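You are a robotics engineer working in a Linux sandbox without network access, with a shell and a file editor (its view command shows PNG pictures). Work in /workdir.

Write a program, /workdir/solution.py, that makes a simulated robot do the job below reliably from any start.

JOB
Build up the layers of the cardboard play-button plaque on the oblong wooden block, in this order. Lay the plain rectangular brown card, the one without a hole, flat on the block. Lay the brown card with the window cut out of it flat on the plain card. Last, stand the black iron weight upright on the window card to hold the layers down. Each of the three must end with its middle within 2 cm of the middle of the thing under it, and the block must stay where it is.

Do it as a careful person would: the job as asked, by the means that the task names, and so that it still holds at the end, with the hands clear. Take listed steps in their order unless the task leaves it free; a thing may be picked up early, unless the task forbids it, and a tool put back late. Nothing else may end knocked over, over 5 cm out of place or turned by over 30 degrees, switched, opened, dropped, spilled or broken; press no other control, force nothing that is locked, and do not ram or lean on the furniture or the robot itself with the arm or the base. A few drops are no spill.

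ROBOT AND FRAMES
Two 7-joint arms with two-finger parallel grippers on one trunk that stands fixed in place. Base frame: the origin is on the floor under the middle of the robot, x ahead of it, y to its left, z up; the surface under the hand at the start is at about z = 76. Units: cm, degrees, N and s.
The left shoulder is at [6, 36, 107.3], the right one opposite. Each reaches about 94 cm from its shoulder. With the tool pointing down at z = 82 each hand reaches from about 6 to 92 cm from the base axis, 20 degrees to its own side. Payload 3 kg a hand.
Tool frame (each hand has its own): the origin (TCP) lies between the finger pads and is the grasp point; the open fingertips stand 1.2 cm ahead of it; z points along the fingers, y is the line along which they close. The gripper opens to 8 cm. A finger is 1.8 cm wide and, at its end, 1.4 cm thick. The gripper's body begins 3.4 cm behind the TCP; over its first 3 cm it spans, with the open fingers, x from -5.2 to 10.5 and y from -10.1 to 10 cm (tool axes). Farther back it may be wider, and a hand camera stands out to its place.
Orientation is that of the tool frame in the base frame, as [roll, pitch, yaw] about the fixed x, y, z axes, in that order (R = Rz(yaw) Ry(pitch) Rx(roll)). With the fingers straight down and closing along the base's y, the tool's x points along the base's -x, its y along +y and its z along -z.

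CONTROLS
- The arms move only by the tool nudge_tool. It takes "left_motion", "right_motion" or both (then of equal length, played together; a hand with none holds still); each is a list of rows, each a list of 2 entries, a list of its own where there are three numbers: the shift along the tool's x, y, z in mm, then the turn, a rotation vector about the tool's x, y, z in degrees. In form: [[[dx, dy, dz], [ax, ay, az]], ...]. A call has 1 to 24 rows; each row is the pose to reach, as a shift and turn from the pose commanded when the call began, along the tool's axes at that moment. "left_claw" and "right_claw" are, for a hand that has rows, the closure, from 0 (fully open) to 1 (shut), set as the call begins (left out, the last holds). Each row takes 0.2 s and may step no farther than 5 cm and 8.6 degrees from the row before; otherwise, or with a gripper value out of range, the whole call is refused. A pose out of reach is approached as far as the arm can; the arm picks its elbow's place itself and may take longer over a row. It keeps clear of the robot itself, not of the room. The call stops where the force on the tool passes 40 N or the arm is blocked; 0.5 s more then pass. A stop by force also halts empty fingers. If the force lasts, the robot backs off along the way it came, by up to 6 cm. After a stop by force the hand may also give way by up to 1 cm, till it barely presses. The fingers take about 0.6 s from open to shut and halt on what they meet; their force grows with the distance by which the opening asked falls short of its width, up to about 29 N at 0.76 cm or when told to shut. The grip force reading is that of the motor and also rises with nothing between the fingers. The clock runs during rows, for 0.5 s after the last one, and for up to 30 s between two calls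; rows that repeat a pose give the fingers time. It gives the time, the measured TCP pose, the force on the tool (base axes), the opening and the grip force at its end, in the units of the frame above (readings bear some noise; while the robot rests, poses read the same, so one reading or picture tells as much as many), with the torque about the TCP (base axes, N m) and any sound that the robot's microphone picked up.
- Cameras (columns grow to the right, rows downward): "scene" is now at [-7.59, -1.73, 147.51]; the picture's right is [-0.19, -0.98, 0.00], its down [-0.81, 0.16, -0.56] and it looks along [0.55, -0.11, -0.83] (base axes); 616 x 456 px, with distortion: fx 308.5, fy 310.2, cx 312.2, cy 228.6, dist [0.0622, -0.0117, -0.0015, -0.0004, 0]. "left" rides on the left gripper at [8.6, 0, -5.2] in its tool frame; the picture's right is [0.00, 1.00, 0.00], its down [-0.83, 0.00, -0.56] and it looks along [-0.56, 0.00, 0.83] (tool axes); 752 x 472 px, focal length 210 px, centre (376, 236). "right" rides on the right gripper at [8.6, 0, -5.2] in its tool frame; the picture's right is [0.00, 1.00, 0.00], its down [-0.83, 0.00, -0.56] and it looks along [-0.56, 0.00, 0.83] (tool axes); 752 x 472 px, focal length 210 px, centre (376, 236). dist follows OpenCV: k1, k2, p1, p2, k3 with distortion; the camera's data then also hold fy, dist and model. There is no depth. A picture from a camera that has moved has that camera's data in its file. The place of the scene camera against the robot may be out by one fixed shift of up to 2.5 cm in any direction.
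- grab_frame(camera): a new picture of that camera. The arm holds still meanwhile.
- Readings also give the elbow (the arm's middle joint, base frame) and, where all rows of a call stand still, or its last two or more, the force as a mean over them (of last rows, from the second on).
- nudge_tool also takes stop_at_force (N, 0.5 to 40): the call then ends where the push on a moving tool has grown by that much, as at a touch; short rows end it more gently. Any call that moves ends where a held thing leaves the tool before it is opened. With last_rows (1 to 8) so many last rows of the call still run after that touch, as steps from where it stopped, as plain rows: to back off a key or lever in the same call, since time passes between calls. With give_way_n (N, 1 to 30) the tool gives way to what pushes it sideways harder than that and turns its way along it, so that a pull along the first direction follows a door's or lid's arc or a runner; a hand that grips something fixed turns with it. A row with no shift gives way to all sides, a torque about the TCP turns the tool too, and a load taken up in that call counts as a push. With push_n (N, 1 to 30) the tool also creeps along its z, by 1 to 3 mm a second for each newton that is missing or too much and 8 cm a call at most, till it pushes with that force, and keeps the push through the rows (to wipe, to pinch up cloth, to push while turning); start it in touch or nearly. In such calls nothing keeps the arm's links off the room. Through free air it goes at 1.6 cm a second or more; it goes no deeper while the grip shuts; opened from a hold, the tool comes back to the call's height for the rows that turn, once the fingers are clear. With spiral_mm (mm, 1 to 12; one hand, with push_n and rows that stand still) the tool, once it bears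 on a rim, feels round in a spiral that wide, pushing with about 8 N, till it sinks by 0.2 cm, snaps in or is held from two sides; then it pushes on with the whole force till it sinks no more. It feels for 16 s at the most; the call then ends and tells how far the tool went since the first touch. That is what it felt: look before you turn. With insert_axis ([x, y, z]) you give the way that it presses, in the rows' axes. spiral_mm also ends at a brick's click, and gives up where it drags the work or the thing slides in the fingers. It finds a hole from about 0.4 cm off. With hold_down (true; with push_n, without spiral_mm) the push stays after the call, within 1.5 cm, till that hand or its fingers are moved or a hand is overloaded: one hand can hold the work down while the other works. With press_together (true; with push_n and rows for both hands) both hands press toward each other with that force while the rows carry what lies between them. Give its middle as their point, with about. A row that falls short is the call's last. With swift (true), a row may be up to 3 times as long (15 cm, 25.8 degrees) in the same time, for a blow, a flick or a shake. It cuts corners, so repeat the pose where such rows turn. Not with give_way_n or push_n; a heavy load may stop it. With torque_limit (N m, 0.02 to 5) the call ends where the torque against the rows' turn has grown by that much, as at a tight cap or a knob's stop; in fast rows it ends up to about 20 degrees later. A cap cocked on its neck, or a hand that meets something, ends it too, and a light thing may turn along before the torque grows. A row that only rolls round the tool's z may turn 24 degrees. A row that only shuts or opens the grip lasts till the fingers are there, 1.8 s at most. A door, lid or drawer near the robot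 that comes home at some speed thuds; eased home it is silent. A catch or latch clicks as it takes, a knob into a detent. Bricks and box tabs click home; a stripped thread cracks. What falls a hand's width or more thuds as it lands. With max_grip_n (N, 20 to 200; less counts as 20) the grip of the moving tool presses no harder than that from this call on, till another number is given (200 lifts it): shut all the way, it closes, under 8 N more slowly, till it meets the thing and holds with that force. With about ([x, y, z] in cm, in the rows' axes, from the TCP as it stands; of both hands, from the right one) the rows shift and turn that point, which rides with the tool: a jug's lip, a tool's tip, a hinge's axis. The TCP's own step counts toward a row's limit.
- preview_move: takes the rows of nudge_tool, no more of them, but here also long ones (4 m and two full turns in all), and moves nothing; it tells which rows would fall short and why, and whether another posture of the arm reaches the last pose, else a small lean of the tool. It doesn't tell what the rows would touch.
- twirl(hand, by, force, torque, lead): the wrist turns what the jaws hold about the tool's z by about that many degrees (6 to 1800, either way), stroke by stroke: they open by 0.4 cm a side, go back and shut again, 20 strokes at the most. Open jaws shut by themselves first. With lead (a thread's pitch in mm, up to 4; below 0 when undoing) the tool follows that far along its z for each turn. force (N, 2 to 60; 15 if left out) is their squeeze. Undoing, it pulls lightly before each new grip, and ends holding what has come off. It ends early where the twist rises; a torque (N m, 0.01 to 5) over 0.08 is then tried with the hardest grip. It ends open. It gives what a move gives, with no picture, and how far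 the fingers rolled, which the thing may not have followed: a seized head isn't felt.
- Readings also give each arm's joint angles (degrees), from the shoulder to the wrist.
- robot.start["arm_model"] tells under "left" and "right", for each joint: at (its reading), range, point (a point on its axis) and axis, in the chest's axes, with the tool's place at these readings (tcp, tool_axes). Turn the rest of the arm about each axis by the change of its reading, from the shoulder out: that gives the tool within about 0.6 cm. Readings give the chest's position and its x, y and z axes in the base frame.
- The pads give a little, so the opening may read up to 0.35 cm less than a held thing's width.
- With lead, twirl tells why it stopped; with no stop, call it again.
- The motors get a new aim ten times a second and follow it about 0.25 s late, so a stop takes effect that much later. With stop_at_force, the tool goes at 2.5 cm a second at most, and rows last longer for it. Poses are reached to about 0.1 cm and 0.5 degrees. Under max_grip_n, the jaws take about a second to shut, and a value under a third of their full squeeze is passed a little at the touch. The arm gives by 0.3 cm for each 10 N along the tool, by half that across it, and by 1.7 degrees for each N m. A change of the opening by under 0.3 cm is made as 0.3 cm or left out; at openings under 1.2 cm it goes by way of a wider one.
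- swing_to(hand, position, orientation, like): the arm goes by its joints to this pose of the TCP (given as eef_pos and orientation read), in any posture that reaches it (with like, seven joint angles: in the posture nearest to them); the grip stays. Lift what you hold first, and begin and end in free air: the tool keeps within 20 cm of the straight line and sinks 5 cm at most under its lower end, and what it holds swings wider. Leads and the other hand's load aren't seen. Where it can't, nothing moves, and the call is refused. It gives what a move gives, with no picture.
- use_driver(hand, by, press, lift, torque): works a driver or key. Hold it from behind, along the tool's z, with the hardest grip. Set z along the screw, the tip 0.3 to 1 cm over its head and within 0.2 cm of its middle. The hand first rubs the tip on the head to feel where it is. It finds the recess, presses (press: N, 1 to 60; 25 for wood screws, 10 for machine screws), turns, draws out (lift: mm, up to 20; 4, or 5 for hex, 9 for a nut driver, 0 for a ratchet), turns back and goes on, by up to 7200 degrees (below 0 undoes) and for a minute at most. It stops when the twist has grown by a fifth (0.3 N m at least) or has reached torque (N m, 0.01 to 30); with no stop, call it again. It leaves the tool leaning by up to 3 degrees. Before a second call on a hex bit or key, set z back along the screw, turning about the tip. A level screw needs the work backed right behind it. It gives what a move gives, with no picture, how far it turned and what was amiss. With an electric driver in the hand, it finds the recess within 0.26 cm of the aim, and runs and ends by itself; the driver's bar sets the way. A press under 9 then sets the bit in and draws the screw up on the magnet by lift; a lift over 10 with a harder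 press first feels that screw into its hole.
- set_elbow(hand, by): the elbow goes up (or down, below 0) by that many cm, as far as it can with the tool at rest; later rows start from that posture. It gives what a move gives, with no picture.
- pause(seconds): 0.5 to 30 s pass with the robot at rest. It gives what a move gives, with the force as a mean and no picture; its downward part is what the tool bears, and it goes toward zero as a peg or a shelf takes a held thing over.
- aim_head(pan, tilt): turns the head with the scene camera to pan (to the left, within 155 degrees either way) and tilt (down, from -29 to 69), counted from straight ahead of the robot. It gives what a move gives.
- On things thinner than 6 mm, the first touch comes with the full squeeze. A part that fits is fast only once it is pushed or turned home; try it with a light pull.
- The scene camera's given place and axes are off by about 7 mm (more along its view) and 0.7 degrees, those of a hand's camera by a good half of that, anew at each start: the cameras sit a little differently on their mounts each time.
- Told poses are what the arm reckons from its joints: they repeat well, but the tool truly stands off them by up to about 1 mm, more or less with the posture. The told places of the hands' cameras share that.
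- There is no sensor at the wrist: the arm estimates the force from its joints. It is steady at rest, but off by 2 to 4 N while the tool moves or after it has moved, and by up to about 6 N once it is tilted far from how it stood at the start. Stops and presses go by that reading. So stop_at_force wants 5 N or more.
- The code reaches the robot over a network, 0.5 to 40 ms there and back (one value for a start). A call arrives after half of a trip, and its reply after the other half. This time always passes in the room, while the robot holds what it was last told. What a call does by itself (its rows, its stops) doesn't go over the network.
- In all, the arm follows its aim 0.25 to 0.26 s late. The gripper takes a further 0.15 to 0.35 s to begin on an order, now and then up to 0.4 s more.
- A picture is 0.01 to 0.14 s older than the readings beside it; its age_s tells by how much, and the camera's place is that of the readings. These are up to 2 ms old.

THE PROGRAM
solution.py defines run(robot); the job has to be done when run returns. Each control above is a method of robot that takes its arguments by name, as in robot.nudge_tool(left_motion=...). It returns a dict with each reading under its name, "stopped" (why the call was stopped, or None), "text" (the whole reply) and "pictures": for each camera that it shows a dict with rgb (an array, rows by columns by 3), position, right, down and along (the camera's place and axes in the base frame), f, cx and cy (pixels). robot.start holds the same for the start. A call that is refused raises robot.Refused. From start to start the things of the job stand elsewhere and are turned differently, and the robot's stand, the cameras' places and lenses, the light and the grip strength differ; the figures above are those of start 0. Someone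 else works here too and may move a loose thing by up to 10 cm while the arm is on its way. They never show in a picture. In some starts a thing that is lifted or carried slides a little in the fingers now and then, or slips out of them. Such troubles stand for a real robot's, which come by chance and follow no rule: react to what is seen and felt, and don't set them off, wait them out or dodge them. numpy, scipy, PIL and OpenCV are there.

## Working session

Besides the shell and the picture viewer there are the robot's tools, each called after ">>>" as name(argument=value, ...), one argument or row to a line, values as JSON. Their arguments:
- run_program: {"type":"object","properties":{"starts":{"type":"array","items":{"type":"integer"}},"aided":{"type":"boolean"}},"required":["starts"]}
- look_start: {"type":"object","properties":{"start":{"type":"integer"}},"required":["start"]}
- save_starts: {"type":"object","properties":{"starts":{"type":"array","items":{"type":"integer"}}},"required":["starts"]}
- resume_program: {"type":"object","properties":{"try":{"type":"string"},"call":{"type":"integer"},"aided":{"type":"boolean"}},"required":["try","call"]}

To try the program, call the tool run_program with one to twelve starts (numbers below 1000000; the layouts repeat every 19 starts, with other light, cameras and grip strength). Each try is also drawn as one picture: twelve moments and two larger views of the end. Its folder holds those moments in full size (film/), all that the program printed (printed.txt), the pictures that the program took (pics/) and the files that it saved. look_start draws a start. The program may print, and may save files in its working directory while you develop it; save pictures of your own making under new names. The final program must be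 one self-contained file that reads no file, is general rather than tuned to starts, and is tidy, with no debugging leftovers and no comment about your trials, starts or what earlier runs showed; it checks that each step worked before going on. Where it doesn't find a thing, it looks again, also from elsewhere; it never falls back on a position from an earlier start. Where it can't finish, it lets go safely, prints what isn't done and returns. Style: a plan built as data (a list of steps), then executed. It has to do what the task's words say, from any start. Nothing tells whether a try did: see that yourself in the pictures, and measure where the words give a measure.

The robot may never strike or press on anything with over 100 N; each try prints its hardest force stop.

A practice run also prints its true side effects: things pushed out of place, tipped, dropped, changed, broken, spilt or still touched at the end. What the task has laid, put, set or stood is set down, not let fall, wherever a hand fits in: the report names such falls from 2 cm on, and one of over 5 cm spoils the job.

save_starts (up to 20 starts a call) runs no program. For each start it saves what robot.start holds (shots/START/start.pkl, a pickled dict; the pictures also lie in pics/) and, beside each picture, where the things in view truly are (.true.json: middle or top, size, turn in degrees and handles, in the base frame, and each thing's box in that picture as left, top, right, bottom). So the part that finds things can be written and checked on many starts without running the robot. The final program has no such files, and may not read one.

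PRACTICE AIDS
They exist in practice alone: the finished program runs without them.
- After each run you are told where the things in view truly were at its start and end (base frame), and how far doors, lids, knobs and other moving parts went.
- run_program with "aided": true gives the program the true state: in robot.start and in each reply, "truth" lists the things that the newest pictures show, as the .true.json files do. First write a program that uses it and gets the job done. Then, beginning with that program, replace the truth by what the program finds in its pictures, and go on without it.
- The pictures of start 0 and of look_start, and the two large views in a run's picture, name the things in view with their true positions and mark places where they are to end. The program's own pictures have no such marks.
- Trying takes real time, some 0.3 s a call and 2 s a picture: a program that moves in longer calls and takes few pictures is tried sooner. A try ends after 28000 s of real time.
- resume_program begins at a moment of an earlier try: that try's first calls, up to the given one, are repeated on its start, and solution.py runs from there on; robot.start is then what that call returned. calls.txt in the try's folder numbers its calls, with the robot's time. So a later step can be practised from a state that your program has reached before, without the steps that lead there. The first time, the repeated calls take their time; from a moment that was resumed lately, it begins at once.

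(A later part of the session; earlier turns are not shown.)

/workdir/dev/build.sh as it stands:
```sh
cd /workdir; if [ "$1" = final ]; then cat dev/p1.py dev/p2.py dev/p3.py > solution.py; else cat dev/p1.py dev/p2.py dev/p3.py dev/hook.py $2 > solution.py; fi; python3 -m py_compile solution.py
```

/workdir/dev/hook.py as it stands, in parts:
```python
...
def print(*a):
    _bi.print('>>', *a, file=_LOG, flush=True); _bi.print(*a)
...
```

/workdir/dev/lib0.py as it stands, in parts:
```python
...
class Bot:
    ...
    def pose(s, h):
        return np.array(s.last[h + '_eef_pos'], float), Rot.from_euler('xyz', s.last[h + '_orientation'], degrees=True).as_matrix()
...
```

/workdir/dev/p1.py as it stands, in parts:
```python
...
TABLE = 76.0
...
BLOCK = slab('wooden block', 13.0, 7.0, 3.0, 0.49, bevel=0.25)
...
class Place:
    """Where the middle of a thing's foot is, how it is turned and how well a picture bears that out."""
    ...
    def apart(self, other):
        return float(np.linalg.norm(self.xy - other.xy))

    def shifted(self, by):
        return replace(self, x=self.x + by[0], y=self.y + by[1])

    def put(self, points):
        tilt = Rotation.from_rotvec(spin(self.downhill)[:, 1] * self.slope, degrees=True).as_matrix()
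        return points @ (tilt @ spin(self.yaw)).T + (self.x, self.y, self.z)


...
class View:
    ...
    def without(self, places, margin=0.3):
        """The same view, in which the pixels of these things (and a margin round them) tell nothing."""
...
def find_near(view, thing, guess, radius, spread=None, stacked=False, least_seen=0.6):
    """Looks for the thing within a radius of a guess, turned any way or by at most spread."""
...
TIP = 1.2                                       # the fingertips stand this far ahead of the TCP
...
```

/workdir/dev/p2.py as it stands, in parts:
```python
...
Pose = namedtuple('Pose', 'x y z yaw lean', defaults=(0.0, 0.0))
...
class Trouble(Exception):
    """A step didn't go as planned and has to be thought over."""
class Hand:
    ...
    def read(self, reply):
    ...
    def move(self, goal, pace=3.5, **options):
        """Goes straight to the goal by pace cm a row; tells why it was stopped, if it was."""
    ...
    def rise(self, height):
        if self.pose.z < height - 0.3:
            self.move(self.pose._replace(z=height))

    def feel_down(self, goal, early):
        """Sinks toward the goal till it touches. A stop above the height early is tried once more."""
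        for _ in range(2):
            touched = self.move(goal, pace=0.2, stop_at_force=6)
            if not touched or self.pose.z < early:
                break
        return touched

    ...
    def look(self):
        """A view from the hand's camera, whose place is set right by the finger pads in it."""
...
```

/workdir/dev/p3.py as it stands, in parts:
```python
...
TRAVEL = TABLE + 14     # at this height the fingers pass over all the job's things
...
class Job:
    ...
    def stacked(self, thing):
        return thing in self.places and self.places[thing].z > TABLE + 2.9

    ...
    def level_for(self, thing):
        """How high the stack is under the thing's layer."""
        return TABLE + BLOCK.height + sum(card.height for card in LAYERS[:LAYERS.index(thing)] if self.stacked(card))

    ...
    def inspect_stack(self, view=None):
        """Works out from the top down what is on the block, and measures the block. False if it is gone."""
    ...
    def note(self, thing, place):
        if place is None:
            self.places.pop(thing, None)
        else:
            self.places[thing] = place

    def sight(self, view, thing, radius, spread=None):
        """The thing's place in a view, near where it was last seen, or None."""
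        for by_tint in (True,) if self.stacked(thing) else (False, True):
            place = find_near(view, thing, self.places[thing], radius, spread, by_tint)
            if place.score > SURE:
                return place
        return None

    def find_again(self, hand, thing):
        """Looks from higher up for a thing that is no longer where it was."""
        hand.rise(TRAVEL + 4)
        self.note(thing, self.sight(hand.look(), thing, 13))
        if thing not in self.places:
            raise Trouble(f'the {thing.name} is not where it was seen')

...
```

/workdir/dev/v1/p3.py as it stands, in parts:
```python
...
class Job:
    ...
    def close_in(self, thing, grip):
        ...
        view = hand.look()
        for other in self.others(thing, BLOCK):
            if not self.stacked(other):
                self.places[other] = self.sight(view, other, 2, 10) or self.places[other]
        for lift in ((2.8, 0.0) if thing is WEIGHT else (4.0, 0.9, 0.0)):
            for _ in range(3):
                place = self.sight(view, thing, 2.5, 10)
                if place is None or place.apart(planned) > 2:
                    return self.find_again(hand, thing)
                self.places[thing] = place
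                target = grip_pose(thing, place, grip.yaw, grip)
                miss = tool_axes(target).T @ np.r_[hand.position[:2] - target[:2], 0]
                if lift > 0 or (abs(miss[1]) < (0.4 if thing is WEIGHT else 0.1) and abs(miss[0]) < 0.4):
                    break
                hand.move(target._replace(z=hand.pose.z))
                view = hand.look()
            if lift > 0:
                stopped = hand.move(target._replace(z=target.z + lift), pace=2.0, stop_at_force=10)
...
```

```bash
cd /workdir && cat dev/p3.py
```

```text
# ---------------------------------------------------------------- the job

CENTRED = 1.4           # a layer farther than this from the middle of the one under it is laid anew
TRAVEL = TABLE + 14     # at this height the fingers pass over all the job's things
KNOB = 6.0              # height over the weight's foot at which its knob is gripped
KNOB_WIDTH = 3.2
SHIFTS = (0, -1.5, 1.5, -3, 3)                  # where along a card it may be gripped
STATIONS = ((44, 22, 0), (36, 16, -15), (50, 18, 15), (40, 38, 0))      # the hands' x and y and the head's pan

# A way to take a thing: the hand's yaw, the shift of the grip along the thing, the hand's lean, its yaw at the goal.
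Grip = namedtuple('Grip', 'hand yaw shift lean end_yaw', defaults=(0, 0, 0))


def grip_pose(thing, place, yaw, grip):
    """The pose of the hand that holds the thing at a place, at about the given yaw."""
    if thing is WEIGHT:
        return Pose(place.x, place.y, place.z + KNOB, yaw, grip.lean)
    yaw += wrap(place.yaw - yaw, 180)
    x, y, _ = spin(yaw)[:, 0] * grip.shift + (place.x, place.y, 0)
    return Pose(x, y, place.z + TIP, yaw, grip.lean)


def holds(hand, thing):
    width = KNOB_WIDTH if thing is WEIGHT else thing.width
    return hand.squeeze > 5 and -0.42 < hand.gap - width < 0.2


class Job:
    """What is known of the things, and the ways to handle them."""

    def __init__(self, robot):
        self.robot = robot
        self.hands = [Hand(robot, 'left'), Hand(robot, 'right')]
        self.stations = list(STATIONS)
        self.places = {}
        self.table = None
        self.held = None
        self.misses = Counter()         # grips in a row that failed, for each thing

    def others(self, *things):
        return {thing: place for thing, place in self.places.items() if thing not in things}

    def stacked(self, thing):
        return thing in self.places and self.places[thing].z > TABLE + 2.9

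    def off_table(self, thing):
        """Whether the thing is stacked or leans on the block."""
        return thing in self.places and self.places[thing].z > TABLE

    def lies_on(self, thing, base):
        return (self.stacked(thing) and base in self.places
                and self.places[thing].apart(self.places[base]) < CENTRED)

    def level_for(self, thing):
        """How high the stack is under the thing's layer."""
        return TABLE + BLOCK.height + sum(card.height for card in LAYERS[:LAYERS.index(thing)] if self.stacked(card))

    # -- getting about

    def park(self, hand):
        if np.linalg.norm(hand.position - hand.parking[:3]) > 2:
            hand.rise(TRAVEL + 2)
            hand.go(hand.parking, pace=4.5)

    def make_way(self, hand):
        self.park(self.hands[hand is self.hands[0]])

    def hover(self, hand, pose):
        """Brings one hand over a spot, with the other out of the way."""
        self.make_way(hand)
        hand.rise(TRAVEL)
        hand.go(pose._replace(z=max(pose.z, TRAVEL)))

    # -- looking

    def take_stock(self):
        """Finds out anew where everything is."""
        measured = BLOCK in self.places and self.inspect_stack()
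        self.survey()
        if BLOCK not in self.places or not (measured or self.inspect_stack()):
            raise Trouble('the block is not found')

    def survey(self):
        """Finds the things that lie on the table, from one pair of viewpoints after another."""
        settled = {t: p for t, p in self.places.items() if t is BLOCK or self.off_table(t)}
        self.places = dict(settled)
        for _ in STATIONS:
            x, y, pan = self.stations[0]
            for hand in self.hands:
                hand.rise(TRAVEL + 2)
            for hand in sorted(self.hands, key=lambda h: h.position[2]):
                hand.go(Pose(x, y * hand.outward, 109), pace=4.5)
            views = [hand.look() for hand in self.hands]
            self.robot.aim_head(pan=pan, tilt=52)
            scene = View(self.robot.grab_frame(camera='scene')['pictures']['scene'])
            for thing in THINGS:
                place = thing not in self.places and agree([v.without(settled) for v in views + [scene]], thing)
                if place and all(place.apart(p) > 3 for t, p in self.places.items() if BLOCK in (thing, t)):
                    self.places[thing] = place
            self.table = Table(views, self.places) if self.places else None
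            self.stations = self.stations[1:] + self.stations[:1]
            if len(self.places) == len(THINGS):
                return

    def inspect_stack(self, view=None):
        """Works out from the top down what is on the block, and measures the block. False if it is gone."""
        block, above = self.places[BLOCK], {}
        if view is None:
            hand = min(self.hands, key=lambda h: np.linalg.norm(h.shoulder - block.xy))
            self.hover(hand, Pose(block.x - 2, block.y, TRAVEL + 3))
            view = hand.look()
        for thing in reversed(LAYERS):
            if thing in self.places and not self.off_table(thing):
                continue
            rest = view.without(above)
            if not (above and self.stacked(thing) and still_under(rest, thing, self.places[thing])):
                self.note(thing, find_at_block(rest, thing, block, self.level_for(thing)))
            if self.off_table(thing):
                above[thing] = self.places[thing]
        for thing in filter(self.stacked, LAYERS):
            self.places[thing] = replace(self.places[thing], z=self.level_for(thing))
        seen = find_near(view.without(self.others(BLOCK)), BLOCK, block, 11, least_seen=0.25)
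        if not above:
            self.note(BLOCK, seen if seen.score > SURE else None)
        elif seen.score > SURE and seen.apart(block) > 1:
            self.note(BLOCK, seen)
        return BLOCK in self.places

    def note(self, thing, place):
        if place is None:
            self.places.pop(thing, None)
        else:
            self.places[thing] = place

    def sight(self, view, thing, radius, spread=None):
        """The thing's place in a view, near where it was last seen, or None."""
        for by_tint in (True,) if self.stacked(thing) else (False, True):
            place = find_near(view, thing, self.places[thing], radius, spread, by_tint)
            if place.score > SURE:
                return place
        return None

    def find_again(self, hand, thing):
        """Looks from higher up for a thing that is no longer where it was."""
        hand.rise(TRAVEL + 4)
        self.note(thing, self.sight(hand.look(), thing, 13))
        if thing not in self.places:
            raise Trouble(f'the {thing.name} is not where it was seen')

    # -- choosing how to go about it

    def grips(self, thing, goal):
        """The ways to take the thing to the goal, the easiest first, each with its two poses."""
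        place = self.places[thing]
        if thing is WEIGHT:
            ways = [(yaw, 0, lean, end) for yaw in range(-90, 91, 30) for lean in (0, 20) for end in {yaw, 0}]
        else:
            turns = [wrap(p.yaw, 180) + np.array([0, -180, 180]) for p in (place, goal)]
            ways = [(yaw, shift, 0, end) for yaw in turns[0] for end in turns[1] for shift in SHIFTS]
        options = []
        for grip in (Grip(hand, *way) for way in ways for hand in self.hands):
            poses = grip_pose(thing, place, grip.yaw, grip), grip_pose(thing, goal, grip.end_yaw, grip)
            if all(grip.hand.turns_to(pose) for pose in poses):
                turning = abs(grip.yaw) + abs(grip.end_yaw) + abs(grip.yaw - grip.end_yaw)
                cost = sum(self.table.crowding(pose) + grip.hand.strain(pose) for pose in poses)
                options.append((cost + abs(grip.shift) / 2 + grip.lean / 40 + turning / 60, grip, poses))
        return [option[1:] for option in sorted(options, key=lambda option: option[0])]

    def within_reach(self, hand, first, last):
        self.make_way(hand)
        return hand.reaches([first._replace(z=first.z + 8), first, last, last._replace(z=last.z + 8)])

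    def choose_grip(self, thing, goal):
        """The easiest grip that is clear of the other things and within reach, or None."""
        heights = self.table.heights(self.others(thing), 0.3)
        clear = [(grip, poses) for grip, poses in self.grips(thing, goal)
                 if not any(self.table.blocks(heights, pose) for pose in poses)]
        return next((grip for grip, poses in clear[:24] if self.within_reach(grip.hand, *poses)), None)

    def in_the_way(self, thing, goal):
        """The loose things that stand where the hand would best take or leave the thing, tallest first."""
        poses = self.grips(thing, goal)[0][1]
        loose = [t for t in reversed(LAYERS) if t in self.others(thing) and not self.off_table(t)]
        return [t for t in loose
                if any(self.table.clashes(self.table.heights({t: self.places[t]}, 0.3), pose) for pose in poses)]

    def free_spots(self, thing):
        """Places on the bare table with room for the thing and a hand, the handiest first."""
        place, block = self.places[thing], self.places[BLOCK]
        spots = box(np.arange(36, 72, 2), np.arange(-44, 44, 2), (TABLE,))
        room = self.table.at(self.table.room, spots)
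        apart = np.min([np.linalg.norm(spots[:, :2] - p.xy, axis=1) for p in self.others(thing).values()], axis=0)
        moved = np.linalg.norm(spots[:, :2] - place.xy, axis=1)
        cost = moved + 0.5 * np.linalg.norm(spots[:, :2] - block.xy, axis=1) + 4 * np.maximum(10 - room, 0)
        cost += 6 * np.maximum(17 - apart, 0) + 2 * np.maximum(42 - spots[:, 0], 0)
        usable = np.flatnonzero((room > thing.length / 2 + 2) & (apart > 14) & (moved > 4))
        chosen = []
        for k in usable[np.argsort(cost[usable])]:
            spot = Place(spots[k, 0], spots[k, 1], TABLE, block.yaw)
            if len(chosen) < 4 and all(spot.apart(other) > 6 for other in chosen):
                chosen.append(spot)
        return chosen

    def pushes(self, card):
        """Ways to push a card to where it lies flat and can be taken: direction, level and how far its edge goes."""
        place = self.places[card]
        if place.slope:
            downhill = spin(place.downhill)[:2, 0]
            edge = (self.places[BLOCK].put(BLOCK.parts[0])[:, :2] @ downhill).max()
            yield place.downhill, self.level_for(card) + 0.25, edge + 2.5 - (place.put(card.parts[0])[:, :2] @ downhill).min()
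            return
        heights, roomy = (self.table.heights(self.others(card), margin) for margin in (0.0, 1.2))
        for distance in (3, 5, 7, 9, 12):
            for heading in place.yaw + np.arange(0, 360, 90):
                way = [place.shifted(spin(heading)[:, 0] * d) for d in range(1, distance + 2)]
                swept = np.vstack([p.put(footprint(card, -0.4)) for p in way])
                grips = [grip_pose(card, way[-2], 0, Grip(None, 0, shift)) for shift in SHIFTS[:3]]
                if (self.table.at(self.table.room, swept).all() and not self.table.at(heights, swept).any()
                        and sum(not self.table.blocks(roomy, pose) for pose in grips) > 1):
                    yield heading, TABLE, distance

    # -- handling

    def close_in(self, thing, grip):
        """Lowers the open hand round the thing, looking again on the way. False if the thing isn't there."""
        hand, planned = grip.hand, self.places[thing]
        self.hover(hand, grip_pose(thing, planned, grip.yaw, grip)._replace(z=planned.z + thing.height + 9))
        view = hand.look()
        for other in self.others(thing, BLOCK):
            if not self.off_table(other):
                self.places[other] = self.sight(view, other, 2, 10) or self.places[other]
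        for lift in ((2.8, 0.0) if thing is WEIGHT else (4.0, 0.9, 0.0)):
            for _ in range(3):
                place = self.sight(view, thing, 2.5, 10)
                if place is None or place.apart(planned) > 2:
                    return False
                self.places[thing] = place
                target = grip_pose(thing, place, grip.yaw, grip)
                miss = tool_axes(target).T @ np.r_[hand.position[:2] - target[:2], 0]
                if lift > 0 or (abs(miss[1]) < (0.4 if thing is WEIGHT else 0.1) and abs(miss[0]) < 0.4):
                    break
                hand.move(target._replace(z=hand.pose.z))
                view = hand.look()
            if lift > 0:
                stopped = hand.move(target._replace(z=target.z + lift), pace=2.0, stop_at_force=10)
            elif thing is WEIGHT:
                stopped = hand.move(target, pace=0.5, stop_at_force=10)
            else:
                sink = -0.05 if self.stacked(thing) else 0.6
                hand.feel_down(target._replace(z=target.z - sink), early=target.z + 0.2)
                stopped = hand.pose.z > target.z + 0.7
            if stopped:
                self.misses[thing] += 1
                raise Trouble(f'the hand met something on its way down to the {thing.name}')
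            view = hand.look()
        place = self.sight(view, thing, 1.5, 0)
        return place is not None and place.apart(self.places[thing]) < 1

    def carry(self, thing, goal, grip):
        """Takes the thing up, carries it low, sets it down at the goal and looks at the result."""
        hand = grip.hand
        if not self.close_in(thing, grip):
            self.find_again(hand, thing)
            print(f'the {thing.name} has been moved')
            return
        start, origin = hand.pose, self.places[thing]
        end = grip_pose(thing, goal, grip.end_yaw, grip)._replace(z=start.z + goal.z - origin.z)
        load = (origin.put(footprint(thing)) - start[:3]) @ tool_axes(start)
        route = self.table.route(self.table.heights(self.others(thing), 1.2), self.places[BLOCK], load, start, end)
        hand.set_gap(*((0,) if thing is WEIGHT else (thing.width - 0.6, LIGHT_GRIP)))
        self.misses[thing] = 0 if holds(hand, thing) else self.misses[thing] + 1
        if self.misses[thing]:
            raise Trouble(f'the fingers did not close on the {thing.name}')
        self.held = hand, thing
        del self.places[thing]

        def check_load():
            """Where the thing is in the fingers now. One that has sunk in them is carried no farther."""
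            turn = hand.pose.yaw - start.yaw
            x, y, z = hand.position + spin(turn) @ (np.r_[origin.xy, origin.z] - start[:3])
            expected = Place(x, y, z, origin.yaw + turn)
            seen = find_held(hand.look(), thing, expected)
            if seen.score > SURE and seen.z < expected.z - 0.5:
                raise Trouble(f'the {thing.name} has sunk in the fingers')
            return seen if seen.score > SURE else expected

        for pose in route:
            if hand.pose.z > start.z + 2 * CLEARANCE and thing is WEIGHT:
                check_load()
            self.haul(pose)
        slid = check_load().xy - goal.xy
        if np.linalg.norm(slid) > 0.35:
            self.haul(hand.pose._replace(x=hand.pose.x - slid[0], y=hand.pose.y - slid[1]))
        if not hand.feel_down(hand.pose._replace(z=end.z - 1.0), early=end.z + 0.25) and holds(hand, thing):
            raise Trouble(f'nothing is there to set the {thing.name} on')
        self.held = None
        hand.set_gap(OPEN)
        hand.rise(goal.z + thing.height + 9)
        if goal.z > TABLE:
            self.inspect_stack(hand.look())
        else:
            self.places[thing] = goal
            self.note(thing, self.sight(hand.look(), thing, 4))
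        if thing not in self.places:
            raise Trouble(f'the {thing.name} is not seen where it was set down')

    def haul(self, pose):
        """Moves the held thing on, and makes sure that it came along."""
        hand, thing = self.held
        stopped = hand.move(pose, pace=2.5)
        if not holds(hand, thing):
            self.held = None
            raise Trouble(f'the {thing.name} slipped out of the fingers')
        if stopped or np.linalg.norm(hand.position - pose[:3]) > 1.0:
            raise Trouble(f'the hand was held up while it carried the {thing.name}')

    def carry_to_any(self, thing, goals):
        """Carries the thing to the first of the goals for which there is a grip. False if there is none."""
        for goal in goals:
            grip = self.choose_grip(thing, goal)
            if grip:
                self.carry(thing, goal, grip)
                return True
        return False

    def push(self, card):
        """Pushes a card by its edge, with shut fingers, off the block or out into the open. False if it can't."""
        place, heights = self.places[card], self.table.heights(self.others(card), 0.3)
        for heading, level, distance in self.pushes(card):
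            along = spin(heading)[:2, 0]
            edge = place.xy + along * ((place.put(card.parts[0])[:, :2] - place.xy) @ along).min()
            for yaw in wrap(heading, 180), wrap(heading + 90, 180):
                start, end = (Pose(*(edge + along * d), level + TIP, yaw) for d in (-2.3, distance - 1.0))
                if any(self.table.blocks(heights, pose, FIST) for pose in (start, end)):
                    continue
                for hand in sorted(self.hands, key=lambda h: h.strain(start)):
                    if hand.turns_to(start) and self.within_reach(hand, start, end):
                        self.stroke(hand, start, end)
                        self.places[card] = Place(*(place.xy + along * distance), TABLE, place.yaw)
                        self.misses[card] = 0
                        self.find_again(hand, card)
                        return True
        return False

    def stroke(self, hand, start, end):
        """Draws the shut fingertips level from start to end."""
        self.hover(hand, start)
        hand.set_gap(0, LIGHT_GRIP)
        hand.move(start._replace(z=start.z + 0.8), pace=2.0, stop_at_force=10)
        hand.feel_down(start._replace(z=start.z - (0.5 if start.z < TABLE + 2 else 0)), early=start.z + 0.2)
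        if hand.pose.z < start.z + 0.25:
            hand.move(end._replace(z=hand.pose.z), pace=0.5, stop_at_force=12)
        hand.rise(TRAVEL)
        hand.set_gap(OPEN)

    def bring(self, thing, goals):
        """Carries the thing to one of the goals, or does one thing that makes this possible."""
        place = self.places[thing]
        pushable = thing in CARDS and not self.stacked(thing)
        if pushable and (place.slope or self.misses[thing] > 1) and self.push(thing):
            return
        if not place.slope and goals:
            if self.carry_to_any(thing, goals):
                return
            for other in self.in_the_way(thing, goals[0]) + [thing]:
                if self.carry_to_any(other, self.free_spots(other)):
                    return
            if pushable and self.push(thing):
                return
        raise Trouble(f'there is no way to take the {thing.name}')

    def stack(self, thing, base):
        """Works toward having the thing centred on its base, with nothing on top of it."""
        for upper in reversed(LAYERS[LAYERS.index(thing) + 1:]):
            if self.off_table(upper):
                print(f'the {upper.name} has to come off first')
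                return self.bring(upper, self.free_spots(upper))
        for needed in (BLOCK, thing):
            if needed not in self.places:
                raise Trouble(f'the {needed.name} is not found')
        under = self.places[base]
        return self.bring(thing, [replace(under, z=under.z + base.height)])

    def let_go(self):
        """Sets down whatever is held, opens the hands and lifts them."""
        if self.held:
            (hand, thing), self.held = self.held, None
            hand.feel_down(hand.pose._replace(z=TABLE + (KNOB if thing is WEIGHT else TIP) - 1.0), early=0)
        for hand in self.hands:
            if hand.gap < OPEN - 0.2:
                hand.set_gap(OPEN)
            hand.rise(TRAVEL + 2)


# ---------------------------------------------------------------- the plan

Step = namedtuple('Step', 'words thing base')

PLAN = [
    Step('lay the plain card on the block', PLAIN, BLOCK),
    Step('lay the window card on the plain card', WINDOW, PLAIN),
    Step('stand the weight on the window card', WEIGHT, WINDOW),
]
MOST_ROUNDS = 20


def run(robot):
    job = Job(robot)
    lost = True
    for _ in range(MOST_ROUNDS):
        try:
            if lost:
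                job.let_go()
                job.take_stock()
                lost = False
            step = next((s for s in PLAN if not job.lies_on(s.thing, s.base)), None)
            if step is None:
                break
            print('step:', step.words)
            job.stack(step.thing, step.base)
        except (Trouble, robot.Refused) as trouble:
            print('trouble:', trouble)
            lost = True
    try:
        job.let_go()
        for hand in job.hands:
            job.park(hand)
    except (Trouble, robot.Refused) as trouble:
        print('trouble:', trouble)
    undone = [s.words for s in PLAN if not job.lies_on(s.thing, s.base)]
    print('not done: ' + '; '.join(undone) if undone else 'done: all three layers are in place')
```

```bash
cd /workdir && cat dev/hook.py && echo ------- && cat dev/inject.py && echo ------- && cat dev/mkinject.py && echo ------ && cat dev/off.py && echo ----- && cat dev/t3.py && ls runs | tail -20
```

```text
# ---- development only: log every call
import json as _json, builtins as _bi
_LOG = open('log.txt', 'w'); _RAW = open('raw.jsonl', 'w')
_N = {'wooden plinth': 'B', 'cardboard blank': 'P', 'window card': 'W', 'iron weight': 'G'}
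def print(*a):
    _bi.print('>>', *a, file=_LOG, flush=True); _bi.print(*a)
class _Spy:
    def __init__(s, r): s.r = r; s.start = r.start; s.Refused = r.Refused; s.n = 0; s.tr = {}
    def __getattr__(s, name):
        def call(**kw):
            s.n += 1
            rep = getattr(s.r, name)(**kw)
            h = kw.get('camera') or ('left' if 'left_motion' in kw else 'right')
            tr = {_N[t['name']]: t['centre'] + [t['yaw'], t['tilt']] for t in rep.get('truth') or [] if t['name'] in _N and 'centre' in t}
            new = {k: v for k, v in tr.items() if s.tr.get(k) != v}; s.tr.update(tr)
            _bi.print(_json.dumps({'n': s.n, 'name': name, 'h': h, 'tr': s.tr, 'fresh': list(tr), **{k: v for k, v in rep.items() if k not in ('pictures', 'truth', 'text')}}, default=str), file=_RAW, flush=True)
            if name == 'preview_move':
                if 'fall short' in rep['text']: _bi.print(s.n, 'preview', rep['text'][:110], file=_LOG, flush=True)
            elif h != 'scene' and h + '_eef_pos' in rep:
                o = rep[h + '_orientation']
                _bi.print(s.n, name[:4], h[0], 't%.0f' % rep['clock'], *rep[h + '_eef_pos'], 'yaw%.1f' % wrap(o[2] - 180), 'Fz', rep[h + '_contact_force'][2], 'gap', rep[h + '_finger_gap'], rep[h + '_gripper_force'],
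                          (rep['stopped'] or '')[-75:] if 'as much as' not in (rep['stopped'] or '') else 'TOUCH', *[l for l in rep['text'].split('\n') if 'sound' in l or 'heard' in l], new or '', file=_LOG, flush=True)
            return rep
        return call
_run, _near, _agree = run, find_near, agree
def _fmt(p): return p and '%.2f %.2f %.1f yaw %.1f s %.2f' % (p.x, p.y, p.z, p.yaw, p.score) + (' slope %.0f/%.0f' % (p.slope, p.downhill) if p.slope else '')
def _logged(f):
    def g(view, thing, *a, **k):
        p = f(view, thing, *a, **k); _bi.print('     ', f.__name__, thing.name, _fmt(p) if isinstance(p, Place) else p, file=_LOG, flush=True); return p
    return g
find_held, find_leaning, still_under = map(_logged, (find_held, find_leaning, still_under))
def find_near(view, thing, *a, **k):
    p = _near(view, thing, *a, **k); _bi.print('      see', thing.name, _fmt(p), file=_LOG, flush=True); return p
def agree(views, thing):
    p = _agree(views, thing); _bi.print('      agree', thing.name, _fmt(p), file=_LOG, flush=True); return p
def run(robot):
    _json.dump({k: v for k, v in robot.start.items() if k not in ('pictures', 'truth', 'text')}, open('start.json', 'w'))
    _run(_Spy(robot))
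-------

_FAULTS = {(58.4, 23.05, 99.76): ('P', 8.5, 0.0), (51.39, 20.1, 106.62): ('W', 8.0, 0.0), (57.09, 25.83, 104.13): ('P', 3.5, 0.0), (58.28, 32.23, 101.91): ('W', 3.0, 0.0), (53.62, 17.45, 102.21): ('G', 3.0, 0.0), (60.81, 25.6, 97.87): ('G', 8.0, 0.0), (55.7, 28.98, 96.78): ('P', 1.0, -5.5)}
_haul = Job.haul
def _faulty(self, pose):
    hand, thing = self.held
    key = next((k for k in _FAULTS if np.abs(np.subtract(k, self.robot.start['left_eef_pos'])).max() < 0.3), None)
    if key and thing is {'P': PLAIN, 'W': WINDOW, 'G': WEIGHT}[_FAULTS[key][0]] and np.linalg.norm(np.array(pose[:2]) - self.places[BLOCK].xy) < 3.5:
        _, dist, side = _FAULTS.pop(key)
        back = hand.position[:2] - pose[:2]; back /= np.linalg.norm(back)
        b = self.places[BLOCK]
        if side: hand.move(pose._replace(x=b.x - dist, y=b.y + side), pace=2.5)
        else: hand.move(pose._replace(x=pose.x + back[0] * dist, y=pose.y + back[1] * dist), pace=2.5)
        hand.set_gap(OPEN); print('FAULT', dist, side); self.held = None
        raise Trouble('test drop')
    return _haul(self, pose)
Job.haul = _faulty
-------
# usage: mkinject.py start:thing:distance[:side] ...   (practice only: lets go of the load at that distance from the goal)
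import sys,pickle
d={}
for a in sys.argv[1:]:
    s,k,dist,*side=a.split(':'); p=pickle.load(open(f'/workdir/shots/{s}/start.pkl','rb'))['left_eef_pos']; d[tuple(p)]=(k,float(dist),float(side[0]) if side else 0.0)
open('/workdir/dev/inject.py','w').write('''
_FAULTS = %r
_haul = Job.haul
def _faulty(self, pose):
    hand, thing = self.held
    key = next((k for k in _FAULTS if np.abs(np.subtract(k, self.robot.start['left_eef_pos'])).max() < 0.3), None)
    if key and thing is {'P': PLAIN, 'W': WINDOW, 'G': WEIGHT}[_FAULTS[key][0]] and np.linalg.norm(np.array(pose[:2]) - self.places[BLOCK].xy) < 3.5:
        _, dist, side = _FAULTS.pop(key)
        back = hand.position[:2] - pose[:2]; back /= np.linalg.norm(back)
        b = self.places[BLOCK]
        if side: hand.move(pose._replace(x=b.x - dist, y=b.y + side), pace=2.5)
        else: hand.move(pose._replace(x=pose.x + back[0] * dist, y=pose.y + back[1] * dist), pace=2.5)
        hand.set_gap(OPEN); print('FAULT', dist, side); self.held = None
        raise Trouble('test drop')
    return _haul(self, pose)
Job.haul = _faulty
''' % d)
------
import sys,json,glob,os,re
exec(open('/workdir/dev/p1.py').read()+open('/workdir/dev/p2.py').read()+open('/workdir/dev/p3.py').read())
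KEY={'B':BLOCK,'P':PLAIN,'W':WINDOW,'G':WEIGHT}
def load(f):
    c=json.load(open(f[:-4]+'.json')); c={k:(np.array(v) if isinstance(v,list) else v) for k,v in c.items()}; c['rgb']=cv2.imread(f)[:,:,::-1].copy(); return c
def replay(run):
    """yields (call number, hand name, view, truth, hand) for each picture of a run"""
    run=glob.glob(f'/workdir/runs/{run}*')[0]; s=int(run.split('start')[-1])
    raw=[json.loads(l) for l in open(run+'/raw.jsonl')]
    pics=[f for f in sorted(glob.glob(run+'/pics/*.png'),key=lambda f:int(os.path.basename(f).split('_')[0])) if not os.path.basename(f).startswith('000')]
    class R: pass
    r=R(); r.start={'pictures':{h:load(f'{run}/pics/000_{h}.png') for h in ('left','right')},'arm_model':{'left':{'point':[[6,36,0]]},'right':{'point':[[6,-36,0]]}}}
    r.start.update(json.load(open(run+'/start.json')) if os.path.exists(run+'/start.json') else {k:v for k,v in __import__('pickle').load(open(f'/workdir/shots/{s}/start.pkl','rb')).items() if k!='pictures'})
    hands={h:Hand(r,h) for h in ('left','right')}; k=0
    for e in raw:
        if e['name']=='grab_frame':
            pic=load(pics[k]); k+=1
            if e['h']=='scene': yield e['n'],'scene',(lambda pic=pic:View(pic)),e,None; continue
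            r.grab_frame=lambda camera,pic=pic:{'pictures':{camera:pic}}
            v=hands[e['h']].look(); yield e['n'],e['h'],(lambda v=v:v),e,hands[e['h']]
        elif 'left_eef_pos' in e:
            for h in hands.values(): h.read(e)
def true_place(e,key):
    t=e['tr'][key]; th=KEY[key]; z=round(t[2]-th.height/2+0.04,1)
    return Place(t[0],t[1],z,t[3]+(90 if key in 'PW' else 0))
def draw(v,thing,p,im,col=(0,0,255)):
    for part in thing.parts+((thing.window,) if thing.window is not None else ()):
        cv2.polylines(im,[cv2.convexHull(v.pixels(p.put(part)).astype('i4'))],True,col)
-----
exec(open('/workdir/dev/off.py').read())
rows=[]
want={int(a.split(':')[0]):a.split(':')[1] for a in sys.argv[2:]}
for n,h,v,e,hand in replay(sys.argv[1]):
    if n in want:
        v=v(); k=want[n]; t=KEY[k]; p=true_place(e,k); st=p.z>78.5
        f=find_near(v,t,p,3,20,st); print(n,k,p,f)
        a=v.picture['rgb'][:,:,::-1].copy(); c=v.cue(t,st); b=np.dstack([(c[0]*c[1]*255+(1-c[1])*90)]*3).astype('u1'); ti=cv2.applyColorMap((np.clip(v.tint/1.2,0,1)*255).astype('u1'),cv2.COLORMAP_JET)
        draw(v,t,f,b); u=v.pixels(p.put(np.zeros((1,3))))[0].astype(int); x0=int(np.clip(u[0]-170,0,412)); y0=int(np.clip(u[1]-120,0,212))
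        rows.append(np.hstack([i[y0:y0+260,x0:x0+340] for i in (a,b,ti)]))
cv2.imwrite('/workdir/pics/a.png',np.vstack(rows))
009_start10
009_start11
009_start13
009_start14
009_start15
009_start2
009_start3
009_start5
009_start6
009_start7
009_start8
009_start9
010_start0
010_start10
010_start15
010_start18
010_start2
010_start3
010_start6
010_start9
```

```bash
cd /workdir && cat runs/010_start2/printed.txt | head -40; ls runs/010_start2; head -80 runs/010_start2/log.txt | cut -c1-170 | tail -50
```

```text
step: lay the plain card on the block
step: lay the window card on the plain card
the window card has been moved
step: lay the window card on the plain card
FAULT 8.0 0.0
trouble: test drop
step: lay the window card on the plain card
step: lay the window card on the plain card
the window card has been moved
step: lay the window card on the plain card
the window card has been moved
step: lay the window card on the plain card
the window card has been moved
step: lay the window card on the plain card
the window card has been moved
step: lay the window card on the plain card
the window card has been moved
step: lay the window card on the plain card
the window card has been moved
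step: lay the window card on the plain card
the window card has been moved
step: lay the window card on the plain card
the window card has been moved
step: lay the window card on the plain card
the window card has been moved
step: lay the window card on the plain card
the window card has been moved
step: lay the window card on the plain card
the window card has been moved
step: lay the window card on the plain card
the window card has been moved
step: lay the window card on the plain card
the window card has been moved
step: lay the window card on the plain card
the window card has been moved
step: lay the window card on the plain card
the window card has been moved
step: lay the window card on the plain card
the window card has been moved
not done: lay the window card on the plain card; stand the weight on the window card
calls.txt
film
film.png
log.txt
pics
printed.txt
raw.jsonl
solution.py
start.json
      see wooden block 69.15 -5.09 76.0 yaw 0.0 s 0.88
>> step: lay the window card on the plain card
28 nudg r t34 69.26 -4.96 92.01 yaw0.4 Fz -1.2 gap 8.0 0.0  
29 nudg r t37 38.0 -46.0 109.95 yaw0.0 Fz -0.9 gap 8.0 0.1  
31 nudg l t40 57.48 19.76 89.89 yaw-0.5 Fz 0.2 gap 8.0 0.0  
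      see iron weight 60.88 -21.07 76.0 yaw 0.0 s -0.67
      see iron weight 60.88 -21.07 76.0 yaw 0.0 s -0.67
      see window card 59.20 20.04 76.0 yaw -0.8 s 0.99
33 nudg l t44 57.66 20.04 81.18 yaw-0.8 Fz 1.2 gap 8.0 0.1  {'W': [60.0, 28.0, 76.1, -92.0, 0]}
      see window card 60.14 22.19 76.0 yaw 0.0 s -0.19
      see window card 60.05 22.26 76.0 yaw -0.8 s -0.22
35 nudg l t46 57.65 20.03 93.99 yaw-0.8 Fz -1.4 gap 8.0 0.1  
      see window card 60.26 28.08 76.0 yaw -3.0 s 0.99
>> the window card has been moved
>> step: lay the window card on the plain card
38 nudg l t47 58.65 28.1 90.05 yaw-3.3 Fz -0.1 gap 8.0 0.0  
      see iron weight 50.88 -29.07 76.0 yaw 0.0 s -0.90
      see iron weight 50.88 -29.07 76.0 yaw 0.0 s -0.90
      see window card 60.26 28.08 76.0 yaw -3.0 s 0.99
40 nudg l t52 58.73 28.19 81.17 yaw-2.9 Fz 0.5 gap 8.0 0.0  
      see window card 60.22 28.04 76.0 yaw -3.0 s 0.99
42 nudg l t54 58.69 28.16 78.09 yaw-2.9 Fz 1.3 gap 8.0 0.0  
      see window card 60.17 28.04 76.0 yaw -3.0 s 0.99
44 nudg l t56 58.67 28.06 77.25 yaw-2.9 Fz 1.5 gap 8.0 0.1 TOUCH 
      see window card 60.17 28.04 76.0 yaw -3.0 s 0.99
46 nudg l t59 58.67 28.06 77.28 yaw-2.9 Fz 0.4 gap 6.99 17.1  
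47 nudg l t60 58.67 28.07 78.16 yaw-2.9 Fz -1.6 gap 6.99 17.3  {'W': [60.0, 28.0, 77.0, -92.0, 1]}
48 nudg l t63 52.71 -5.01 78.39 yaw0.3 Fz -1.1 gap 6.99 17.2  {'W': [54.1, -5.0, 77.3, -89.0, 0]}
49 nudg l t64 53.85 -5.08 78.34 yaw0.7 Fz 0.5 gap 6.99 17.3  {'W': [55.2, -5.0, 77.2, -89.0, 0]}
50 nudg l t64 53.86 -5.17 81.21 yaw1.2 Fz -0.5 gap 6.99 17.4  {'W': [55.2, -5.1, 80.1, -88.0, 0]}
51 nudg l t65 54.9 -4.96 81.31 yaw0.7 Fz -0.8 gap 6.99 17.1  {'W': [56.2, -4.9, 80.2, -89.0, 0]}
52 nudg l t66 54.83 -5.12 81.51 yaw0.8 Fz -1.7 gap 6.99 17.4  {'W': [56.2, -5.1, 80.4, -89.0, 0]}
53 nudg l t67 59.85 -5.04 81.5 yaw0.8 Fz 0.1 gap 6.99 17.2  {'W': [61.2, -5.0, 80.4, -89.0, 0]}
54 nudg l t69 59.83 -5.06 81.61 yaw0.7 Fz -0.3 gap 7.98 0.0  {'W': [60.4, -5.0, 78.2, -90.0, 23]}
>> FAULT 8.0 0.0
>> trouble: test drop
55 nudg l t70 59.81 -5.11 91.92 yaw0.8 Fz -0.9 gap 7.98 0.1  
56 nudg l t74 38.23 46.03 109.93 yaw-0.2 Fz -0.4 gap 7.98 0.1  
57 nudg r t78 67.14 -5.05 92.8 yaw0.0 Fz -0.7 gap 8.0 0.0  
      see window card 60.57 -5.05 79.3 yaw -0.8 s 0.66
      see window card 61.04 -4.84 76.0 yaw 2.2 s 0.84
      find_leaning window card 60.78 -5.05 77.8 yaw 359.2 s 0.99 slope 20/180
      still_under plain card True
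      see wooden block 69.88 -5.69 76.0 yaw 10.5 s -0.80
59 nudg r t83 36.12 -16.04 109.1 yaw0.0 Fz -0.8 gap 8.0 0.1  
60 nudg l t85 36.03 15.97 108.98 yaw0.0 Fz -0.4 gap 7.98 0.0  
63 aim_ r t86 36.12 -16.05 109.09 yaw0.0 Fz -0.8 gap 8.0 0.1  
      agree iron weight 55.60 -23.80 76.0 yaw 0.0 s 0.98
>> step: lay the window card on the plain card
65 nudg l t88 37.89 45.99 109.89 yaw-0.1 Fz 0.7 gap 7.98 0.1  
```

```bash
cd /workdir && sed -n 80,125p runs/010_start2/log.txt | cut -c1-170; grep -n "FAULT" -A60 runs/010_start0/log.txt | cut -c1-150 | sed -n 14,40p
```

```text
65 nudg l t88 37.89 45.99 109.89 yaw-0.1 Fz 0.7 gap 7.98 0.1  
67 nudg r t92 68.18 -5.07 89.93 yaw0.0 Fz -0.2 gap 8.0 0.1  
68 nudg r t97 68.18 -5.07 89.94 yaw0.0 Fz -0.2 gap 0.0 17.6  
69 nudg r t101 68.12 -5.06 81.62 yaw0.0 Fz 0.8 gap 0.0 17.1  
70 nudg r t102 68.17 -5.08 80.68 yaw0.0 Fz 0.5 gap 0.0 17.6  
71 nudg r t105 61.37 -5.07 80.79 yaw-0.1 Fz -2.0 gap 0.0 17.2  {'W': [58.0, -5.0, 77.7, -90.0, 17]}
72 nudg r t106 61.35 -5.11 89.97 yaw-0.1 Fz -1.6 gap 0.0 17.3  
73 nudg r t109 61.36 -5.11 90.0 yaw-0.1 Fz -0.9 gap 8.0 0.0  
74 nudg r t110 61.32 -5.07 93.99 yaw-0.1 Fz 0.6 gap 8.0 0.0  
      see window card 58.44 -5.11 76.0 yaw 360.0 s 0.81
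>> step: lay the window card on the plain card
77 nudg r t111 58.47 -5.17 89.96 yaw-0.1 Fz 0.7 gap 8.0 0.1  
      see iron weight 55.96 -24.10 76.0 yaw 0.0 s 0.98
      see window card 58.44 -4.91 76.0 yaw 362.2 s 0.73
79 nudg r t115 58.34 -4.92 81.2 yaw2.4 Fz 1.2 gap 8.0 0.1  
      see window card 58.55 -4.63 76.0 yaw 364.5 s 0.61
      see window card 58.54 -4.63 76.0 yaw 364.5 s 0.62
81 nudg r t117 58.43 -4.88 93.98 yaw2.5 Fz -1.6 gap 8.0 0.0  
      see window card 58.44 -5.06 76.0 yaw 360.0 s 0.79
>> the window card has been moved
>> step: lay the window card on the plain card
84 nudg r t118 58.41 -5.1 89.95 yaw0.0 Fz 0.8 gap 8.0 0.0  
      see iron weight 55.96 -24.10 76.0 yaw 0.0 s 0.98
      see window card 58.44 -4.91 76.0 yaw 362.2 s 0.73
86 nudg r t122 58.47 -4.9 81.26 yaw2.1 Fz 0.3 gap 8.0 0.0  
      see window card 58.54 -4.62 76.0 yaw 364.5 s 0.61
      see window card 58.54 -4.62 76.0 yaw 364.5 s 0.60
88 nudg r t124 58.33 -4.88 93.93 yaw2.1 Fz -1.5 gap 8.0 0.1  
      see window card 58.44 -5.15 76.0 yaw 360.0 s 0.80
>> the window card has been moved
>> step: lay the window card on the plain card
91 nudg r t125 58.52 -5.12 90.08 yaw0.2 Fz 1.4 gap 8.0 0.0  
      see iron weight 55.90 -24.04 76.0 yaw 0.0 s 0.98
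      see window card 58.39 -4.91 76.0 yaw 362.2 s 0.74
93 nudg r t129 58.37 -4.89 81.25 yaw2.3 Fz 0.0 gap 8.0 0.0  
      see window card 58.54 -4.62 76.0 yaw 364.5 s 0.61
      see window card 58.54 -4.62 76.0 yaw 364.5 s 0.61
95 nudg r t131 58.42 -4.86 93.95 yaw2.3 Fz -0.1 gap 8.0 0.1  
      see window card 58.45 -5.10 76.0 yaw 360.8 s 0.79
>> the window card has been moved
>> step: lay the window card on the plain card
98 nudg r t132 58.49 -5.06 90.04 yaw0.8 Fz 0.8 gap 8.0 0.1  
      see iron weight 55.96 -24.10 76.0 yaw 0.0 s 0.98
      see window card 58.46 -4.95 76.0 yaw 362.2 s 0.74
100 nudg r t137 58.41 -4.94 81.16 yaw2.4 Fz -0.3 gap 8.0 0.0  
      see window card 58.57 -4.58 76.0 yaw 365.2 s 0.60
43->> step: lay the plain card on the block
44-35 nudg l t44 37.97 46.0 109.96 yaw-0.1 Fz 1.0 gap 7.99 0.0  
45-37 nudg r t46 63.36 -5.13 90.04 yaw-0.1 Fz -0.1 gap 7.99 0.0  
46-38 nudg r t50 63.34 -5.13 90.02 yaw-0.1 Fz 0.1 gap 0.0 16.8  
47-39 nudg r t54 63.42 -5.02 81.31 yaw-0.1 Fz 1.2 gap 0.0 17.1  
48-40 nudg r t56 63.39 -5.08 80.43 yaw-0.1 Fz 1.3 gap 0.0 16.5  
49-41 nudg r t59 56.23 -5.1 80.42 yaw-0.1 Fz 0.8 gap 0.0 17.2  {'P': [52.1, -4.9, 76.1, -90.0, 0]}
50-42 nudg r t60 56.2 -5.13 89.99 yaw-0.1 Fz -1.2 gap 0.0 16.7  
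51-43 nudg r t63 56.21 -5.13 90.02 yaw-0.1 Fz -1.2 gap 7.99 0.1  
52-44 nudg r t64 56.19 -5.08 93.94 yaw-0.1 Fz -0.8 gap 7.99 0.0  
53-      see plain card 52.29 -5.00 76.0 yaw 180.0 s 0.80
54->> step: lay the plain card on the block
55-47 nudg r t65 52.4 -5.0 90.06 yaw0.3 Fz 0.0 gap 7.99 0.1  
56-      see window card 53.88 19.70 76.0 yaw 0.8 s 0.96
57-      see iron weight 59.65 -24.53 76.0 yaw 0.0 s 0.98
58-      see plain card 52.29 -5.00 76.0 yaw 180.0 s 0.81
59-49 nudg r t70 52.31 -5.0 81.21 yaw-0.2 Fz 2.2 gap 7.99 0.1  
60-      see plain card 52.24 -4.96 76.0 yaw 180.0 s 0.81
61-51 nudg r t72 52.23 -4.95 78.11 yaw0.3 Fz 1.9 gap 7.99 0.1  
62-      see plain card 52.20 -4.91 76.0 yaw 180.0 s 0.77
63-53 nudg r t74 52.17 -4.88 77.25 yaw-0.1 Fz 0.8 gap 7.99 0.0 TOUCH 
64-      see plain card 52.20 -4.91 76.0 yaw 180.0 s 0.75
65-55 nudg r t76 52.18 -4.89 77.28 yaw-0.1 Fz 0.6 gap 7.37 18.6  {'P': [52.1, -4.9, 76.2, -90.0, 0]}
66-56 nudg r t77 52.19 -4.88 81.18 yaw-0.1 Fz 0.0 gap 7.37 18.7  {'P': [52.1, -4.9, 80.1, -90.0, 0]}
67-57 nudg r t78 61.14 -5.02 81.29 yaw-0.1 Fz -0.5 gap 7.37 18.4  {'P': [61.1, -5.0, 80.2, -90.0, 0]}
68-58 nudg r t80 64.11 -5.03 81.25 yaw-0.1 Fz -0.1 gap 7.37 19.4  {'P': [64.0, -5.0, 80.1, -90.0, 0]}
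69-      find_held plain card 64.14 -5.06 80.0 yaw 180.0 s 0.88
```

```bash
cd /workdir && cp -r dev dev_v2 2>/dev/null; python3 - <<'EOF'
p='dev/p3.py'; s=open(p).read()
def rep(a,b):
    global s
    assert s.count(a)==1,(s.count(a),a); s=s.replace(a,b)
rep('''        for by_tint in (True,) if self.stacked(thing) else (False, True):
            place = find_near(view, thing, self.places[thing], radius, spread, by_tint)
''','''        if not self.stacked(thing):
            view = view.without({BLOCK: self.places[BLOCK]})
        for by_tint in (True,) if self.stacked(thing) else (False, True):
            place = find_near(view, thing, self.places[thing], radius, spread, by_tint)
''')
rep('''        hand.rise(TRAVEL + 4)
        self.note(thing, self.sight(hand.look(), thing, 13))
        if thing not in self.places:
            raise Trouble(f'the {thing.name} is not where it was seen')
''','''        hand.rise(TRAVEL + 4)
        place = self.sight(hand.look(), thing, 13)
        if place is None or place.apart(self.places[thing]) < 0.5:
            del self.places[thing]
            self.misses[thing] += 1
            raise Trouble(f'the {thing.name} does not lie as it was seen')
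        print(f'the {thing.name} has been moved')
        self.places[thing] = place
''')
rep('''            self.find_again(hand, thing)
            print(f'the {thing.name} has been moved')
            return
''','''            return self.find_again(hand, thing)
''')
rep('''            yield place.downhill, self.level_for(card) + 0.25, edge + 2.5 - (place.put(card.parts[0])[:, :2] @ downhill).min()
''','''            upper_end = (place.put(card.parts[0])[:, :2] @ downhill).min()
            yield place.downhill, self.level_for(card) + 0.25, edge + 2.9 - upper_end
''')
rep('''                        self.stroke(hand, start, end)
                        self.places[card] = Place(*(place.xy + along * distance), TABLE, place.yaw)
                        self.misses[card] = 0
                        self.find_again(hand, card)
                        return True
        return False

    def stroke(self, hand, start, end):
        """Draws the shut fingertips level from start to end."""
''','''                        self.stroke(hand, start, end, along)
                        self.misses[card] = 0
                        if place.slope:
                            self.inspect_stack()
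                        else:
                            self.places[card] = place.shifted(along * distance)
                            self.note(card, self.sight(hand.look(), card, distance + 2))
                        return True
        return False

    def stroke(self, hand, start, end, along):
        """Draws the shut fingertips level from start to end. Off the block, they go on down what still leans there."""
''')
rep('''        hand.feel_down(start._replace(z=start.z - (0.5 if start.z < TABLE + 2 else 0)), early=start.z + 0.2)
        if hand.pose.z < start.z + 0.25:
            hand.move(end._replace(z=hand.pose.z), pace=0.5, stop_at_force=12)
        hand.rise(TRAVEL)
''','''        on_table = start.z < TABLE + 2
        hand.feel_down(start._replace(z=start.z - 0.5 * on_table), early=start.z + 0.2)
        stopped = hand.pose.z > start.z + 0.25 or hand.move(end._replace(z=hand.pose.z), pace=0.5, stop_at_force=12)
        if not (on_table or stopped) and hand.feel_down(end._replace(z=TABLE + BLOCK.height + TIP - 0.9), early=0):
            hand.move(Pose(*(end[:2] + 2.5 * along), hand.pose.z - 0.7, end.yaw), pace=0.5, stop_at_force=12)
        hand.rise(TRAVEL + 3)
''')
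open(p,'w').write(s)
EOF
python3 dev/mkinject.py 2:W:8 0:P:8.5 15:P:1.0:-5.5 4:W:7.5 7:W:1.0:-5.0 8:W:9.5 && sh dev/build.sh dev dev/inject.py
```

```text
(no output)
```

```bash
cd /workdir && ls runs | tail -5 && cat dev/inject.py | head -3 && grep -n "def stroke" -A16 solution.py && grep -n "def find_again" -A12 solution.py
```

```text
010_start18
010_start2
010_start3
010_start6
010_start9

_FAULTS = {(51.39, 20.1, 106.62): ('W', 8.0, 0.0), (58.4, 23.05, 99.76): ('P', 8.5, 0.0), (55.7, 28.98, 96.78): ('P', 1.0, -5.5), (46.78, 29.63, 105.46): ('W', 7.5, 0.0), (60.66, 11.93, 98.76): ('W', 1.0, -5.0), (64.32, 18.11, 103.58): ('W', 9.5, 0.0)}
_haul = Job.haul
1028:    def stroke(self, hand, start, end, along):
1029-        """Draws the shut fingertips level from start to end. Off the block, they go on down what still leans there."""
1030-        self.hover(hand, start)
1031-        hand.set_gap(0, LIGHT_GRIP)
1032-        hand.move(start._replace(z=start.z + 0.8), pace=2.0, stop_at_force=10)
1033-        on_table = start.z < TABLE + 2
1034-        hand.feel_down(start._replace(z=start.z - 0.5 * on_table), early=start.z + 0.2)
1035-        stopped = hand.pose.z > start.z + 0.25 or hand.move(end._replace(z=hand.pose.z), pace=0.5, stop_at_force=12)
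1036-        if not (on_table or stopped) and hand.feel_down(end._replace(z=TABLE + BLOCK.height + TIP - 0.9), early=0):
1037-            hand.move(Pose(*(end[:2] + 2.5 * along), hand.pose.z - 0.7, end.yaw), pace=0.5, stop_at_force=12)
1038-        hand.rise(TRAVEL + 3)
1039-        hand.set_gap(OPEN)
1040-
1041-    def bring(self, thing, goals):
1042-        """Carries the thing to one of the goals, or does one thing that makes this possible."""
1043-        place = self.places[thing]
1044-        pushable = thing in CARDS and not self.stacked(thing)
820:    def find_again(self, hand, thing):
821-        """Looks from higher up for a thing that is no longer where it was."""
822-        hand.rise(TRAVEL + 4)
823-        place = self.sight(hand.look(), thing, 13)
824-        if place is None or place.apart(self.places[thing]) < 0.5:
825-            del self.places[thing]
826-            self.misses[thing] += 1
827-            raise Trouble(f'the {thing.name} does not lie as it was seen')
828-        print(f'the {thing.name} has been moved')
829-        self.places[thing] = place
830-
831-    # -- choosing how to go about it
832-
```

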